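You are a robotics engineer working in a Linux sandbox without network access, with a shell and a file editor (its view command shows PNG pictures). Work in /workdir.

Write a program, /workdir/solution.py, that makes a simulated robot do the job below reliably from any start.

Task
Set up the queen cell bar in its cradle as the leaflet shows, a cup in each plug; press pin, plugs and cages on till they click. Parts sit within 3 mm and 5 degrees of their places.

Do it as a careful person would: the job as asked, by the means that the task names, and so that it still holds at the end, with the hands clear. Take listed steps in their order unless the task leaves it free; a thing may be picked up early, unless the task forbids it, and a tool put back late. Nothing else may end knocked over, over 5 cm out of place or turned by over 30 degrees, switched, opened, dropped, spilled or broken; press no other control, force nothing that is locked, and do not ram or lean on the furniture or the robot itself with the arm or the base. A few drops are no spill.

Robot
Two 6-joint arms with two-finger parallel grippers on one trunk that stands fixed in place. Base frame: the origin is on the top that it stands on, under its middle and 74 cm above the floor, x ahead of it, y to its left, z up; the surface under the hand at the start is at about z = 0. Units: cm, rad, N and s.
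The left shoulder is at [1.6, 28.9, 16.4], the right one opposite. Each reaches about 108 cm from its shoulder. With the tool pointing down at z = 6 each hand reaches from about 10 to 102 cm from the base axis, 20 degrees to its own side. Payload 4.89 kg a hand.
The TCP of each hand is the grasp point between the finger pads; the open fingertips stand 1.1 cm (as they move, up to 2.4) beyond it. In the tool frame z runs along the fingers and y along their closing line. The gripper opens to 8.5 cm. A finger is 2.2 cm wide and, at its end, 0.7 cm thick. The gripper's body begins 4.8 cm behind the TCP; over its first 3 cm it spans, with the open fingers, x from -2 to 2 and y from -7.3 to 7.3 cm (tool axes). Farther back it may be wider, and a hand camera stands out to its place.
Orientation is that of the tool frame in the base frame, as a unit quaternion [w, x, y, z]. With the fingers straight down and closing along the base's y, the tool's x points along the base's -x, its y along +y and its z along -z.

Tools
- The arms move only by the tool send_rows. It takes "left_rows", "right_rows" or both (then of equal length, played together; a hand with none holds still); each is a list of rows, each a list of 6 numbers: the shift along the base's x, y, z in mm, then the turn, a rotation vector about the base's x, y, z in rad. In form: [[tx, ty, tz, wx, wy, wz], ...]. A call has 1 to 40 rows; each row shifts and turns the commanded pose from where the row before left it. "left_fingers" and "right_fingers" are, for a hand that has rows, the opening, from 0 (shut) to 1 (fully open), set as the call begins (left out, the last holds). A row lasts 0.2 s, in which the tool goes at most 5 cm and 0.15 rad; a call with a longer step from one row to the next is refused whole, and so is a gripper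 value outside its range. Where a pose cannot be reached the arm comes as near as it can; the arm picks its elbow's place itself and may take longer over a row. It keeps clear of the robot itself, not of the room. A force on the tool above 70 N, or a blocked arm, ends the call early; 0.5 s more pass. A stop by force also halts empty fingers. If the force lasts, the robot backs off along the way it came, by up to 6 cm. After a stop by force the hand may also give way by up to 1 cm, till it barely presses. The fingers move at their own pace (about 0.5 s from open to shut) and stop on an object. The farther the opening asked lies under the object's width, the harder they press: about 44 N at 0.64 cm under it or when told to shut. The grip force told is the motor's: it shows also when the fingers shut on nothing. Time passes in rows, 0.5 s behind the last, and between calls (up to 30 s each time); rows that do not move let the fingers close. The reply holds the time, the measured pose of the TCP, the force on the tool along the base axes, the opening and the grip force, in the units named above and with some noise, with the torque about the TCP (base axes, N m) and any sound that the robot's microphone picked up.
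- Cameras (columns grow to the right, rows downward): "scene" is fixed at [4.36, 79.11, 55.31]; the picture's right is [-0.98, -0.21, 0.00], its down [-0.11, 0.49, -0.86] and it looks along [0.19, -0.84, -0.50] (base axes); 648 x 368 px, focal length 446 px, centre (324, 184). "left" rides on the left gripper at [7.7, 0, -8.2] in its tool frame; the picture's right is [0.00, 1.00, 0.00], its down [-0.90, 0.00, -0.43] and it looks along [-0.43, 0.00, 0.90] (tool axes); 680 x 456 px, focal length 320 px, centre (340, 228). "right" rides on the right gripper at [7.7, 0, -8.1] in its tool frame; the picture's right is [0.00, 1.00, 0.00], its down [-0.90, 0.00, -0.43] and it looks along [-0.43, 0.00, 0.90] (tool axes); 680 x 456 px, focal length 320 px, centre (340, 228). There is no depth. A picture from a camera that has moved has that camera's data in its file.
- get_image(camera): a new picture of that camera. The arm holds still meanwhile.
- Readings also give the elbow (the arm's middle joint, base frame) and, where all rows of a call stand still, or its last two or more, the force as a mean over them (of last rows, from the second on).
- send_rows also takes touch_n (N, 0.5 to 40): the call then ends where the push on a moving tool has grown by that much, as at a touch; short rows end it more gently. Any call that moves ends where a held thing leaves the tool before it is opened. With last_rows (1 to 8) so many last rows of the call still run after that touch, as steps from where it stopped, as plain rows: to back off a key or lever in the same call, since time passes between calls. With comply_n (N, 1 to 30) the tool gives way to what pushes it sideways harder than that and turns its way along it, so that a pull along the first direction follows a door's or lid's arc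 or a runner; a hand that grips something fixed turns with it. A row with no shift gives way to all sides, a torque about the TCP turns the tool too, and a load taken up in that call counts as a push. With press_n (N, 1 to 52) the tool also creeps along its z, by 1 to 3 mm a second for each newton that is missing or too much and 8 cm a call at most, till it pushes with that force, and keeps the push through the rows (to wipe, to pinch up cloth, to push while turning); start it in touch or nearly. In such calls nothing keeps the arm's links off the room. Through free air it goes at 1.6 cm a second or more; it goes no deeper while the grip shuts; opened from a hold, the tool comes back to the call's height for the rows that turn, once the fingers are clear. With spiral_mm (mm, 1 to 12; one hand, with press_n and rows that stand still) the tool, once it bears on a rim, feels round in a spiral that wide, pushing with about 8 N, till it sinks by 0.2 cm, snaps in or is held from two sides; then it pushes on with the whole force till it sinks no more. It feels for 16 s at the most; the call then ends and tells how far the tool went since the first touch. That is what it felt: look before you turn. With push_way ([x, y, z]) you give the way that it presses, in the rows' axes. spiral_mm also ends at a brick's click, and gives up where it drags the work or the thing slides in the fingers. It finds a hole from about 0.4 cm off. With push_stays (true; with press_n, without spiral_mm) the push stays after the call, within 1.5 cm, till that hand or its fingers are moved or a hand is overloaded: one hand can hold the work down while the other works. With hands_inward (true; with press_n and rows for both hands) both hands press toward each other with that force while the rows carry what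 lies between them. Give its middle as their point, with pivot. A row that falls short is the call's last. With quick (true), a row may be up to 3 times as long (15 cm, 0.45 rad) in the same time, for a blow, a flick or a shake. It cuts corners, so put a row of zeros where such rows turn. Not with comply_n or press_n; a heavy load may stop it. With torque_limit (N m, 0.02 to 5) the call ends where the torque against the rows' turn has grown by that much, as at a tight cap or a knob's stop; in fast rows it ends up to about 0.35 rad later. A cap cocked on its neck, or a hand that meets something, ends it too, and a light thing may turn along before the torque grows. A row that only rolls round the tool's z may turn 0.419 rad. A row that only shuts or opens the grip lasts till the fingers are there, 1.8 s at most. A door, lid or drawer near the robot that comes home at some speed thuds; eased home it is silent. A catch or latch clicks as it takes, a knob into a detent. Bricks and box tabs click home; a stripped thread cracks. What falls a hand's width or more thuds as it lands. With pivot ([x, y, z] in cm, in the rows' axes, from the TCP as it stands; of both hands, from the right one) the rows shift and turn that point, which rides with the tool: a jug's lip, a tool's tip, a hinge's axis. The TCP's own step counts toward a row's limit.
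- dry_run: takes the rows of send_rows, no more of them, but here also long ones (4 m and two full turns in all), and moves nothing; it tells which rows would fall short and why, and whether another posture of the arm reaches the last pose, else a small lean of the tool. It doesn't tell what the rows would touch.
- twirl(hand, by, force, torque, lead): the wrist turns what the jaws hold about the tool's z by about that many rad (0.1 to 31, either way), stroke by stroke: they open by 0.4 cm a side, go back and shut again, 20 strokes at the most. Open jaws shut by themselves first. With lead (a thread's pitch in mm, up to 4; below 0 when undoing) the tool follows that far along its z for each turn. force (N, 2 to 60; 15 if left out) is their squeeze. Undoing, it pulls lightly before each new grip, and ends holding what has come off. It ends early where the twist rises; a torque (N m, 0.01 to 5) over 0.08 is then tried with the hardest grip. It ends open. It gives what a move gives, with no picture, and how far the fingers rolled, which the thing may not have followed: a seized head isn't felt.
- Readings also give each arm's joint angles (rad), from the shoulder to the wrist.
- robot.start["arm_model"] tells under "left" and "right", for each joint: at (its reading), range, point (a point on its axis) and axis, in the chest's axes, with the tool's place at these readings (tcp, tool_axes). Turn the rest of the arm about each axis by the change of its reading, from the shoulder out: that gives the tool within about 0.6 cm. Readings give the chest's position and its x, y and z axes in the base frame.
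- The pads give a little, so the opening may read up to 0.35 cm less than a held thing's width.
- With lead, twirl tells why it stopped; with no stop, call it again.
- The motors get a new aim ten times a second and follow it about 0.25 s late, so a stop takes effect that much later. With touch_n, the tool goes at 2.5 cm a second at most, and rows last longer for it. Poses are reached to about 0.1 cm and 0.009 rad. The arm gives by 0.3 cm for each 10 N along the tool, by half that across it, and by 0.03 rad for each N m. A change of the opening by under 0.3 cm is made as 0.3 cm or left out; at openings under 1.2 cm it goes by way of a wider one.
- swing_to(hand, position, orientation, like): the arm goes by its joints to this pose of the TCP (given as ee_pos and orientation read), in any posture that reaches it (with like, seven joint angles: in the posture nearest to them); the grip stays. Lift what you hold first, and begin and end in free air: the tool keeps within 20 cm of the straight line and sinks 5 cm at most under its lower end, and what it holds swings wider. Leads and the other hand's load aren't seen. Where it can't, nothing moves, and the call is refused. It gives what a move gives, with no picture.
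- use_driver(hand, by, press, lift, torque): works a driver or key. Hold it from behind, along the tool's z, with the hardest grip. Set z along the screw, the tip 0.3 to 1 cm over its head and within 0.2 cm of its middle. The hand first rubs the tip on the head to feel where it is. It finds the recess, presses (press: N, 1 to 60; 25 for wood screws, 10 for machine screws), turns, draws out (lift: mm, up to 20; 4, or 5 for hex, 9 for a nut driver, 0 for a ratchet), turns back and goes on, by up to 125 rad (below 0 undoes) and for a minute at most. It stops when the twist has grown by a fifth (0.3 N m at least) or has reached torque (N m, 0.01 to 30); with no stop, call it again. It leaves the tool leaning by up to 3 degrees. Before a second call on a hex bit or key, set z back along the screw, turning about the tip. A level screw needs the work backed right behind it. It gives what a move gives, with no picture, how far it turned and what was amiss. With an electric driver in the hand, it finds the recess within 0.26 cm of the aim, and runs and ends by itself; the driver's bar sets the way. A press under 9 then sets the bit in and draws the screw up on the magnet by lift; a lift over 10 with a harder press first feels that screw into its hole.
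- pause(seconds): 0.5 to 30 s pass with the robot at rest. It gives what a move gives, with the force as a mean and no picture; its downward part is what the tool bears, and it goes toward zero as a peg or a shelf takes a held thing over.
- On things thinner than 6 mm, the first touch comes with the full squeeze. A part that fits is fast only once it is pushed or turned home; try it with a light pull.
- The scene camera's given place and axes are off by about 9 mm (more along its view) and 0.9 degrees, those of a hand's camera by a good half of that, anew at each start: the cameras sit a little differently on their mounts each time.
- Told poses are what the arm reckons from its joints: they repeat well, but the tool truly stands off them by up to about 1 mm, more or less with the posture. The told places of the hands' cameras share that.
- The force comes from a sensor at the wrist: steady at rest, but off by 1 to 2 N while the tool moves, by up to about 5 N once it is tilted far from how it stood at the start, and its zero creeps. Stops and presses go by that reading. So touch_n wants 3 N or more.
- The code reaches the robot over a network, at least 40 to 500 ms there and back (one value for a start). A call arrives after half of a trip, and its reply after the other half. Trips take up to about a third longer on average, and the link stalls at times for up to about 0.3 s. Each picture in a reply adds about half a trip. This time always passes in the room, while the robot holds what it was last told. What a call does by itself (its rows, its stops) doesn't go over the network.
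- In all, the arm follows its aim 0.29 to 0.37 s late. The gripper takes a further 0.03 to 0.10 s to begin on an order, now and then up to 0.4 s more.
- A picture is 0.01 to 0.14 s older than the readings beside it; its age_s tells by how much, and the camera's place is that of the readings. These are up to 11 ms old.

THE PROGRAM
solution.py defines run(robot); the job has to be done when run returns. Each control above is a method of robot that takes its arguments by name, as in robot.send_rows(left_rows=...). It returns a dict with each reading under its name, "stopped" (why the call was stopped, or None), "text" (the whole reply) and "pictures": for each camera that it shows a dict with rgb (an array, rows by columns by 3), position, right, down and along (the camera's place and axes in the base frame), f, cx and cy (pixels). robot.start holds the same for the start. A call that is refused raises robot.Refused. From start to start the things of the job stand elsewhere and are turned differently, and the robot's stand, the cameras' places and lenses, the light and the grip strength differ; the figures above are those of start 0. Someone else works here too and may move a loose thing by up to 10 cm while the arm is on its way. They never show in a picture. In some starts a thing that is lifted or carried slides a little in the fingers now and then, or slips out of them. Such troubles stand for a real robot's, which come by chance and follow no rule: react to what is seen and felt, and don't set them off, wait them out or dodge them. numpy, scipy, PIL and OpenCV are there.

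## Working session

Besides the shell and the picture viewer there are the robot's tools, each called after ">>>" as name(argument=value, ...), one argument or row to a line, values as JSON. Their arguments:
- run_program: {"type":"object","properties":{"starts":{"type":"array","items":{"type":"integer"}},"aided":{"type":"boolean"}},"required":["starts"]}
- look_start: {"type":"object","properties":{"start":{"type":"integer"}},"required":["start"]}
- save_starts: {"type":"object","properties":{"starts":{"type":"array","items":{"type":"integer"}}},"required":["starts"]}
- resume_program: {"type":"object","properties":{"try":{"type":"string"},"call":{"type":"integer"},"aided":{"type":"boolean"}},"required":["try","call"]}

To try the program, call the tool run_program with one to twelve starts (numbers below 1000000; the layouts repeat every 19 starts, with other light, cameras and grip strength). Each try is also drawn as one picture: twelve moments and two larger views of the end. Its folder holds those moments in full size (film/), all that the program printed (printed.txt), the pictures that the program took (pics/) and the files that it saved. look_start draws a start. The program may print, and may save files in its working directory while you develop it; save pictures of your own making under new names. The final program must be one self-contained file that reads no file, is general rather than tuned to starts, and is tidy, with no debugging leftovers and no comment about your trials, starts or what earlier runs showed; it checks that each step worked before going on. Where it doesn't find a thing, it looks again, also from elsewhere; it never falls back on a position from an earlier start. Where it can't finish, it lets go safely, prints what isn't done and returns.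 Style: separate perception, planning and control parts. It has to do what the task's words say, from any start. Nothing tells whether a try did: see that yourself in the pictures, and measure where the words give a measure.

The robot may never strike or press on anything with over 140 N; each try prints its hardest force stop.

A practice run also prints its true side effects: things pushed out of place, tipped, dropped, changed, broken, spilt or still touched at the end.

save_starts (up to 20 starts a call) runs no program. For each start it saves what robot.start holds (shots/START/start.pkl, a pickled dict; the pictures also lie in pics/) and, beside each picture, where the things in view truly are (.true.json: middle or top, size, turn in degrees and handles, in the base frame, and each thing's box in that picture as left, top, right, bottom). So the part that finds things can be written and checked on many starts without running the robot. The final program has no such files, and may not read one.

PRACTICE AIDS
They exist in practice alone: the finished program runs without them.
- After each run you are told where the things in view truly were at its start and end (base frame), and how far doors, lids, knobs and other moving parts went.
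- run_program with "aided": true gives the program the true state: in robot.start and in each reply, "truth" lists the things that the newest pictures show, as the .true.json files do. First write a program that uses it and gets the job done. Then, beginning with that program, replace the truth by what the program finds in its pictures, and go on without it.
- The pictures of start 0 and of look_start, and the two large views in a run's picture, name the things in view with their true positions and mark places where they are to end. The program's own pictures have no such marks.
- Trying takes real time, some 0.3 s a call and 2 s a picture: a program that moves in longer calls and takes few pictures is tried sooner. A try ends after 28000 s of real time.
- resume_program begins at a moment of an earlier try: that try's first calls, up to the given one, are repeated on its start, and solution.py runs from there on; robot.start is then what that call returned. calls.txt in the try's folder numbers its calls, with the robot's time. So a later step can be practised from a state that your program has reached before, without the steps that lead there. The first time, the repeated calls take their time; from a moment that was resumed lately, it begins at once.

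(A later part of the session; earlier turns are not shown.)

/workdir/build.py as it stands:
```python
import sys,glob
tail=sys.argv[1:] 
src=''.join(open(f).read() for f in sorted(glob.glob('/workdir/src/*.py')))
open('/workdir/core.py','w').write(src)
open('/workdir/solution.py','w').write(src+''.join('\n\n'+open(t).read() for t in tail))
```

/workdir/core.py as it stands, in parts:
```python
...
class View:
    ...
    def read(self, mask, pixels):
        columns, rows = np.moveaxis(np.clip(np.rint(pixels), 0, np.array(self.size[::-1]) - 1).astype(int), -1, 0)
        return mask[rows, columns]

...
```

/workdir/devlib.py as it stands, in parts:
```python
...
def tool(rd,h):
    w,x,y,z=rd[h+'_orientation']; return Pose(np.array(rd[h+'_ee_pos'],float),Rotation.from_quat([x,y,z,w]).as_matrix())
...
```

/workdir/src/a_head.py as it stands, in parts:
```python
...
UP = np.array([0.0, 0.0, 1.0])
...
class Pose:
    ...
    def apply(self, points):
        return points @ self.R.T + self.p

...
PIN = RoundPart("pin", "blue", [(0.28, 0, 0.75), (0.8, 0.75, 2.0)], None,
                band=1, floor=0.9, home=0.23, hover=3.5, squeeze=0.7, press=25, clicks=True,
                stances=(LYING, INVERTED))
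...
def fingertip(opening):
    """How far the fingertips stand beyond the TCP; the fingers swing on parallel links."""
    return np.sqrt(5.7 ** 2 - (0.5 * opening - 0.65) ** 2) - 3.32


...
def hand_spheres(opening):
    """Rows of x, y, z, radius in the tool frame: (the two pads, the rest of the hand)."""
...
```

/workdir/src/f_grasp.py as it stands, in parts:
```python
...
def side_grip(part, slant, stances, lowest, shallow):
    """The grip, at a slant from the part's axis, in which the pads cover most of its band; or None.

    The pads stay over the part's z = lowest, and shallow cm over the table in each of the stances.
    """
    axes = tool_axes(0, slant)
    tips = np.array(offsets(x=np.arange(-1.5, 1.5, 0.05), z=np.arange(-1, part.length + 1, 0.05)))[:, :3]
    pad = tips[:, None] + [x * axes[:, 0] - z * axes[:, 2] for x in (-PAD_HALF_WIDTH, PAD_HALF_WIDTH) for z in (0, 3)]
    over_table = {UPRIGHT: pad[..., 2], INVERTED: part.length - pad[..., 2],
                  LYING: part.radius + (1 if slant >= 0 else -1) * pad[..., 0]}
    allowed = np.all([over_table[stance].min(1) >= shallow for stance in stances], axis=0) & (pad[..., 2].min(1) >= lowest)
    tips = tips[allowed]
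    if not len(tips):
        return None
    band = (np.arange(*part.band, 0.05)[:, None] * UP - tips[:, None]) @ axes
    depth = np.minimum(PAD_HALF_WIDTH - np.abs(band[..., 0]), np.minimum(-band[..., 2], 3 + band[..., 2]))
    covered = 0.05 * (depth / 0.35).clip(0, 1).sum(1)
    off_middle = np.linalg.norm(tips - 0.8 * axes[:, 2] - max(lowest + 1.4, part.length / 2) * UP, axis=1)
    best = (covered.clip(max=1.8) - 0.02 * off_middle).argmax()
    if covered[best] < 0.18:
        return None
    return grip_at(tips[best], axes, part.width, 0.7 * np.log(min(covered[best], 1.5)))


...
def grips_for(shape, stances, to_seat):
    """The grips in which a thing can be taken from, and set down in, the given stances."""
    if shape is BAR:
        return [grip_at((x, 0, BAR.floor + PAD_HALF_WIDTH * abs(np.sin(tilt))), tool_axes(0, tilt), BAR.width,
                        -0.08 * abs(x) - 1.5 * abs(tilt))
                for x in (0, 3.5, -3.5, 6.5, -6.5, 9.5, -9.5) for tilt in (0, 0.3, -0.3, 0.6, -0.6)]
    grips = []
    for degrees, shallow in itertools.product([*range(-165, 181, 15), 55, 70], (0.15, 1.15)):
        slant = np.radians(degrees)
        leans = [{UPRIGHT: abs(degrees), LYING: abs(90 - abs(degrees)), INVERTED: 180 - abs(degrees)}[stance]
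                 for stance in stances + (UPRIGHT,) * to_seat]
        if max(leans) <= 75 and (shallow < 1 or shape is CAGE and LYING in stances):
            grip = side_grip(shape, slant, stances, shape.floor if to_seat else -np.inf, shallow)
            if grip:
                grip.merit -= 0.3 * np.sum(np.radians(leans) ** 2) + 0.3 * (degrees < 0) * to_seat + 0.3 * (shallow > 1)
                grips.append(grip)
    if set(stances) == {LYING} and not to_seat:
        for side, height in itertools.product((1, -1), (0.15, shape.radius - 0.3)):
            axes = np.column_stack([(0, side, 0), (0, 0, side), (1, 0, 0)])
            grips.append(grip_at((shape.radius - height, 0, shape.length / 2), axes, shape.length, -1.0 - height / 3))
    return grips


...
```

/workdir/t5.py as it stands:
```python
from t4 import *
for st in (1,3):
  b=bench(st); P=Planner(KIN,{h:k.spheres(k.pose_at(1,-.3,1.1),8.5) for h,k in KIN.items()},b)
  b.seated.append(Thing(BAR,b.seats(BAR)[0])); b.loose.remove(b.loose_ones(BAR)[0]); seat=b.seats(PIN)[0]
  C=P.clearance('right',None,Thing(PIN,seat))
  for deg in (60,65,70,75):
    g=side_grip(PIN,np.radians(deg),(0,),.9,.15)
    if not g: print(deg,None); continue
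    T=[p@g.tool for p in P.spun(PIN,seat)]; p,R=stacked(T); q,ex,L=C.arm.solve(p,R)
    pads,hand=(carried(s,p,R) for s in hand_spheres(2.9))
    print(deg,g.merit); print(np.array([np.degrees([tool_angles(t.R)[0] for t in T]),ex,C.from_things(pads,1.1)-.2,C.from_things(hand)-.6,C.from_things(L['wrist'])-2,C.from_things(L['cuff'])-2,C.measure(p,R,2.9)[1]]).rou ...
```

```bash
cd /workdir && python - <<'E'
def sub(f,a,b,n=1):
    s=open(f).read(); assert a in s,(f,a); open(f,'w').write(s.replace(a,b) if n==0 else s.replace(a,b,n))
sub('src/f_grasp.py','(depth / 0.35).clip(0, 1)','((depth + 0.1) / 0.4).clip(0, 1)')
sub('src/f_grasp.py','55, 70], (0.15, 1.15))','55, 65, 70], (0.1, 1.15))')
sub('src/f_grasp.py','x=np.arange(-1.5, 1.5, 0.05), z=np.arange(-1, part.length + 1, 0.05)','x=np.arange(-1.5, 1.5, 0.03), z=np.arange(-1, part.length + 1, 0.04)')
sub('src/a_head.py','band=1, floor=0.9, home=0.23','band=1, floor=0.86, home=0.23')
sub('t5.py','(0,),.9,.15)','(0,),.86,.1)'); sub('t5.py','hand_spheres(2.9)','hand_spheres(2.2)'); sub('t5.py','(1,3)','(3,)')
sub('t5.py','print(deg,g.merit)','print(deg,g.merit,g.tool.apply(UP*fingertip(1.6))); np.set_printoptions(linewidth=250,precision=1)')
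E
python build.py; python t5.py; python t4.py | grep -v -e '^plug \[' -e '^cup \['
```

```text
60 -1.0563800376984025 [-0.15  0.    1.84]
[[  90.   105.   120.   135.   150.   165.   180.  -165.  -150.  -135.  -120.  -105.   -90.   -75.   -60.   -45.   -30.   -15.    -0.    15.    30.    45.    60.    75. ]
 [   1.     1.     1.     1.     1.     1.     1.     1.     0.     0.     0.     0.     1.     1.     1.     1.     1.     1.     1.     1.     1.     1.     1.     1. ]
 [   0.5    0.1   -0.1   -0.1   -0.1    0.1    0.3    0.1   -0.1   -0.1   -0.1    0.1    0.5    0.1   -0.1   -0.1   -0.1    0.1    0.3    0.1   -0.1   -0.1   -0.1    0.1]
 [   0.5    0.2    0.2    0.2    0.5    1.1    1.7    1.1    0.5    0.2    0.2    0.2    0.5    0.2    0.2    0.2    0.5    1.1    1.7    1.1    0.5    0.2    0.2    0.2]
 [   7.6    7.6    7.6    7.6    7.6    7.6    2.4    0.6   -0.1    0.7    1.4    6.4    7.6    7.6    7.6    1.5   -2.1   -4.6   -5.6   -5.1   -3.3    0.1    7.6    7.6]
 [  16.9   16.4   15.5   13.8   10.6    6.2    1.    -1.8   -2.7   -0.8    1.1    3.8    8.3   12.2   14.6   15.8    3.    -0.7   -2.9   -3.7   -3.1   -1.2    1.9   17.2]
 [   2.8    0.4   -1.8   -2.2   -1.2   -1.7   -1.5    3.  -180.  -180.  -180.  -180.     1.8    9.    13.9   13.4   12.8   12.1   11.3   10.4    9.4    8.3    6.8    4.8]]
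65 -0.7913926017708299 [-0.2  0.   1.9]
[[  90.   105.   120.   135.   150.   165.   180.  -165.  -150.  -135.  -120.  -105.   -90.   -75.   -60.   -45.   -30.   -15.    -0.    15.    30.    45.    60.    75. ]
 [   1.     1.     1.     1.     1.     1.     1.     1.     0.     0.     0.     0.     1.     1.     1.     1.     1.     1.     1.     1.     1.     1.     1.     1. ]
 [   0.3    0.1   -0.2   -0.2   -0.1    0.     0.3    0.    -0.1   -0.2   -0.2    0.1    0.3    0.1   -0.2   -0.2   -0.1    0.     0.3    0.    -0.1   -0.2   -0.2    0.1]
 [  -0.3   -0.1   -0.2   -0.1    0.3    0.9    1.6    0.9    0.3   -0.1   -0.2   -0.1   -0.3   -0.1   -0.2   -0.1    0.3    0.9    1.4    0.9    0.3   -0.1   -0.2   -0.1]
 [   2.8    3.     6.2    6.2    6.2    6.2   -0.2   -1.9   -2.6   -1.3   -0.8    1.2    2.8    3.     6.2   -0.    -3.9   -6.1   -5.8   -6.3   -5.1   -1.5    1.7    3. ]
 [  15.4   15.1   14.3   12.8    9.4    2.4   -0.7   -4.2   -5.1   -2.2   -1.4    1.5    6.9   11.3   13.5   14.6    1.    -2.8   -5.1   -5.9   -5.2   -3.1    0.1   15.6]
 [   2.6    0.3   -2.1   -3.    -2.1   -2.9   -2.6    2.3 -180.  -180.  -180.  -180.     1.2    9.2   14.1   13.6   13.    12.2   11.4   10.4    9.4    8.3    6.4    4.5]]
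70 -0.3733111974251921 [-0.3  0.   1.9]
[[  90.   105.   120.   135.   150.   165.   180.  -165.  -150.  -135.  -120.  -105.   -90.   -75.   -60.   -45.   -30.   -15.    -0.    15.    30.    45.    60.    75. ]
 [   1.     1.     1.     1.     1.     1.     1.     1.     0.     0.     0.     1.     1.     1.     1.     1.     1.     1.     1.     1.     1.     1.     1.     1. ]
 [   0.2   -0.    -0.2   -0.3   -0.2   -0.1    0.2   -0.1   -0.2   -0.3   -0.2   -0.     0.2   -0.    -0.2   -0.3   -0.2   -0.1    0.2   -0.1   -0.2   -0.3   -0.2   -0. ]
 [  -1.1   -0.4   -0.5   -0.4   -0.     0.7    1.5    0.7   -0.    -0.4   -0.5   -0.4   -1.1   -0.4   -0.5   -0.4   -0.     0.7    0.4    0.5   -0.    -0.4   -0.5   -0.4]
 [   1.4    1.6    4.7    4.7    4.7    1.4   -3.1   -4.5   -5.    -3.1   -2.9   -1.3    1.4    1.6    4.7   -1.5   -5.6   -5.9   -5.6   -6.1   -6.    -3.4   -0.1    1.6]
 [  13.8   13.5   13.    11.7    8.4   -0.    -2.8   -6.4   -7.5   -4.7   -4.    -1.     5.7   10.5   12.4   13.2   -1.    -4.9   -7.2   -8.    -7.2   -5.1   -1.7    2.7]
 [   2.3    0.4   -2.2   -3.8   -2.6   -4.1   -3.8    0.9 -180.  -180.  -180.    -3.4    0.9    9.8   14.2   13.7   13.    12.3   11.4   10.5    9.4    7.9    5.9    4.2]]
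75 -0.10141683000779078 [-0.4  0.   2. ]
[[  90.   105.   120.   135.   150.   165.   180.  -165.  -150.  -135.  -120.  -105.   -90.   -75.   -60.   -45.   -30.   -15.    -0.    15.    30.    45.    60.    75. ]
 [   1.     1.     1.     1.     1.     1.     1.     1.     0.     0.     0.     1.     1.     1.     1.     1.     1.     1.     1.     1.     1.     1.     1.     1. ]
 [   0.    -0.2   -0.2   -0.3   -0.2   -0.1    0.2   -0.1   -0.2   -0.3   -0.2   -0.2    0.    -0.2   -0.2   -0.3   -0.2   -0.1    0.2   -0.1   -0.2   -0.3   -0.2   -0.2]
 [  -2.1   -1.    -0.9   -0.8   -0.3    0.5    1.3    0.5   -0.3   -0.8   -0.9   -1.    -2.1   -1.    -0.9   -0.8   -0.3    0.5   -0.6   -0.5   -0.3   -0.8   -0.9   -1. ]
 [  -0.     0.3    2.6    3.1    3.2   -1.3   -6.1   -6.1   -6.4   -4.6   -4.6   -4.2   -0.     0.3    2.1   -3.    -6.1   -6.1   -6.2   -6.2   -6.1   -5.2   -1.8    0.3]
 [  12.    11.8   11.5   10.6    7.6   -2.6   -5.8   -7.5   -9.    -7.2   -6.7   -3.9    4.7    9.7   11.1   11.6   -3.1   -7.    -8.8   -8.3   -8.8   -6.9   -3.4    1.1]
 [   2.1    0.2   -2.2   -4.4   -3.1   -5.    -4.5   -0.6 -180.  -180.  -180.    -3.1    1.    10.8   14.3   13.8   13.1   12.3   11.5   10.5    9.4    7.5    5.5    3.7]]
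pin 0 0.11
    75.0 [-0.39  0.    1.96] -0.64
    70.0 [-0.3   0.    1.92] -0.86
    15.0 [0.39 0.   1.16] -0.88
    -75.0 [0.39 0.   1.96] -0.94
    -15.0 [-0.39  0.    1.16] -1.18
plug 1 0.13
    0.0 [0.   0.   0.92] -0.48
    15.0 [-0.87  0.    1.2 ] -0.6
    30.0 [-0.87  0.    1.48] -0.76
    45.0 [-0.78  0.    1.68] -0.89
    -15.0 [0.87 0.   1.2 ] -0.9
plug 0 0.09
    70.0 [-0.54  0.    1.96] -1.07
    75.0 [-0.48  0.    2.  ] -1.13
    65.0 [-0.48  0.    1.92] -1.13
    -75.0 [0.48 0.   2.  ] -1.43
    15.0 [0.12 0.   1.2 ] -1.7
cup 1 0.11
    0.0 [0.  0.  0.8] -0.18
    15.0 [-0.87  0.    1.12] -0.31
    30.0 [-0.87  0.    1.36] -0.42
    -15.0 [0.87 0.   1.12] -0.61
    45.0 [-0.78  0.    1.6 ] -0.61
cup 0 0.08
    75.0 [-0.21  0.    1.88] -1.37
    15.0 [0.57 0.   1.12] -1.38
    -75.0 [0.21 0.   1.88] -1.67
    -15.0 [-0.57  0.    1.12] -1.68
cage 0 0.81
    45.0 [-0.57  0.    4.44] -0.09
    55.0 [-0.66  0.    4.56] -0.1
    30.0 [-0.39  0.    4.32] -0.13
    60.0 [-0.69  0.    4.6 ] -0.13
    65.0 [-0.72  0.    4.68] -0.16
cage 1 0.57
    0.0 [0.  0.  4.2] 0.28
    15.0 [-0.21  0.    4.24] 0.24
    30.0 [-0.39  0.    4.32] 0.12
    -15.0 [0.21 0.   4.24] -0.06
    45.0 [-0.57  0.    4.44] -0.09
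START 1
bar [ 12. -19.] left  m=3.81 g=-0.00 w=2.5 pick [17.  0.] 1.88 o=3.8 place [-90.   0.] 1.94 o=3.8 0.1
pin [ 21. -44.] RELOC ('right m=2.87 g=-0.59 w=1.6 pick [-71.  60.] 1.55 o=2.9 place [45. 60.] 1.91 o=2.9', array([22.707, -9.293,  0.8  ])) 14.0
cage [ 49. -57.] right m=3.53 g=-0.10 w=2.86 pick [171. -35.] 1.69 o=4.2 place [-15.  55.] 1.94 o=4.2 0.2
cage [ 19. -30.] right m=3.55 g=-0.10 w=2.86 pick [-109.  -35.] 1.71 o=4.2 place [30. 55.] 1.94 o=4.2 0.3
cage [ 47. -45.] right m=3.54 g=-0.16 w=2.86 pick [-19. -25.] 1.88 o=4.2 place [60. 65.] 1.82 o=4.2 0.3
cage [ 34. -38.] right m=0.02 g=-1.61 w=2.86 pick [-18.  30.] -0.15 o=3.5 place [ -0. -60.] 1.78 o=4.2 0.2
START 3
bar [ 43. -24.] left  m=3.87 g=-0.00 w=2.5 pick [-90.   0.] 1.94 o=3.8 place [-90.   0.] 1.93 o=3.8 0.1
pin [26. -6.] left  m=-0.48 g=-1.23 w=1.6 pick [171. -25.] -0.11 o=2.9 place [-75.  65.] 0.86 o=2.9 0.5
cage [ 35. -48.] RELOC ('right m=3.96 g=0.28 w=2.86 pick [116.   0.] 1.73 o=4.2 place [45.  0.] 1.95 o=4.2', array([17.454,  9.454,  1.48 ])) 12.4
cage [ 10. -11.] RELOC ('right m=3.89 g=0.24 w=2.86 pick [32. 15.] 1.70 o=4.2 place [45. 15.] 1.95 o=4.2', array([22.546,  2.546,  1.48 ])) 8.7
cage [ 19. -26.] left  m=3.56 g=-0.10 w=2.86 pick [-96. -35.] 1.91 o=4.2 place [45. 55.] 1.76 o=4.2 0.2
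cage [ 33. -31.] right m=3.56 g=-0.10 w=2.86 pick [-119.  -35.] 1.72 o=4.2 place [60. 55.] 1.94 o=4.2 0.3
START 4
bar [ 23. -12.] right m=3.86 g=-0.00 w=2.5 pick [62.  0.] 1.94 o=3.8 place [90.  0.] 1.91 o=3.8 0.1
pin [ 25. -33.] left  m=1.20 g=-1.47 w=1.6 pick [-72. -30.] 1.56 o=2.9 place [90. 60.] 1.10 o=2.9 0.5
cage [ 31. -44.] RELOC ('right m=3.88 g=0.24 w=2.86 pick [159. -15.] 1.69 o=4.2 place [ 45. -15.] 1.95 o=4.2', array([21.454, -2.546,  1.48 ])) 9.9
cage [ 46. -39.] right m=3.47 g=-0.20 w=2.86 pick [ -7. -20.] 1.95 o=4.2 place [60. 70.] 1.72 o=4.2 0.3
cage [ 43. -29.] right m=2.63 g=-0.43 w=2.86 pick [13. 30.] 1.34 o=4.2 place [ -0. -60.] 1.71 o=4.2 0.4
cage [ 44. -16.] right m=3.16 g=-0.10 w=2.86 pick [-118.  -35.] 1.31 o=4.2 place [45. 55.] 1.95 o=4.2 1.0
START 7
bar [22. 20.] right m=3.86 g=-0.00 w=2.5 pick [79.  0.] 1.95 o=3.8 place [90.  0.] 1.92 o=3.8 0.1
pin [ 51. -38.] right m=1.93 g=-1.64 w=1.6 pick [-87.  60.] 1.78 o=2.9 place [ 90. -30.] 1.80 o=2.9 0.5
cage [ 37. -42.] RELOC ('right m=3.93 g=0.28 w=2.86 pick [167.   0.] 1.69 o=4.2 place [45.  0.] 1.95 o=4.2', array([19.454, -2.546,  1.48 ])) 9.1
cage [ 21. -11.] left  m=3.42 g=-0.13 w=2.86 pick [-148.  -30.] 1.78 o=4.2 place [30. 60.] 1.77 o=4.2 0.3
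cage [ 43. -15.] right m=1.50 g=-1.31 w=2.86 pick [-101.  -30.] 0.87 o=4.2 place [45. 60.] 1.94 o=4.2 1.0
cage [ 52. -16.] right m=3.48 g=-0.25 w=2.86 pick [-45. -15.] 1.89 o=4.2 place [60. 75.] 1.84 o=4.2 0.4
START 10
bar [ 11. -21.] left  m=3.80 g=-0.00 w=2.5 pick [-48.   0.] 1.87 o=3.8 place [-90.   0.] 1.93 o=3.8 0.1
pin [ 26. -15.] RELOC ('right m=2.47 g=0.16 w=1.6 pick [64.  0.] 0.38 o=2.2 place [90.  0.] 1.93 o=2.9', array([46. , 17. ,  0.8])) 10.9
cage [ 23. -40.] right m=3.55 g=-0.10 w=2.86 pick [-168.  -35.] 1.70 o=4.2 place [30. 55.] 1.95 o=4.2 0.4
cage [ 31. -25.] left  m=0.26 g=-1.31 w=2.86 pick [-20. -30.] -0.16 o=3.5 place [45. 60.] 1.73 o=4.2 0.4
cage [ 42. -16.] left  m=1.37 g=-0.55 w=2.86 pick [142.  15.] 1.22 o=4.2 place [-120.  -75.] 0.70 o=4.2 0.3
cage [40. -2.] left  m=3.47 g=-0.13 w=2.86 pick [-136.  -30.] 1.76 o=4.2 place [30. 60.] 1.83 o=4.2 0.2
```

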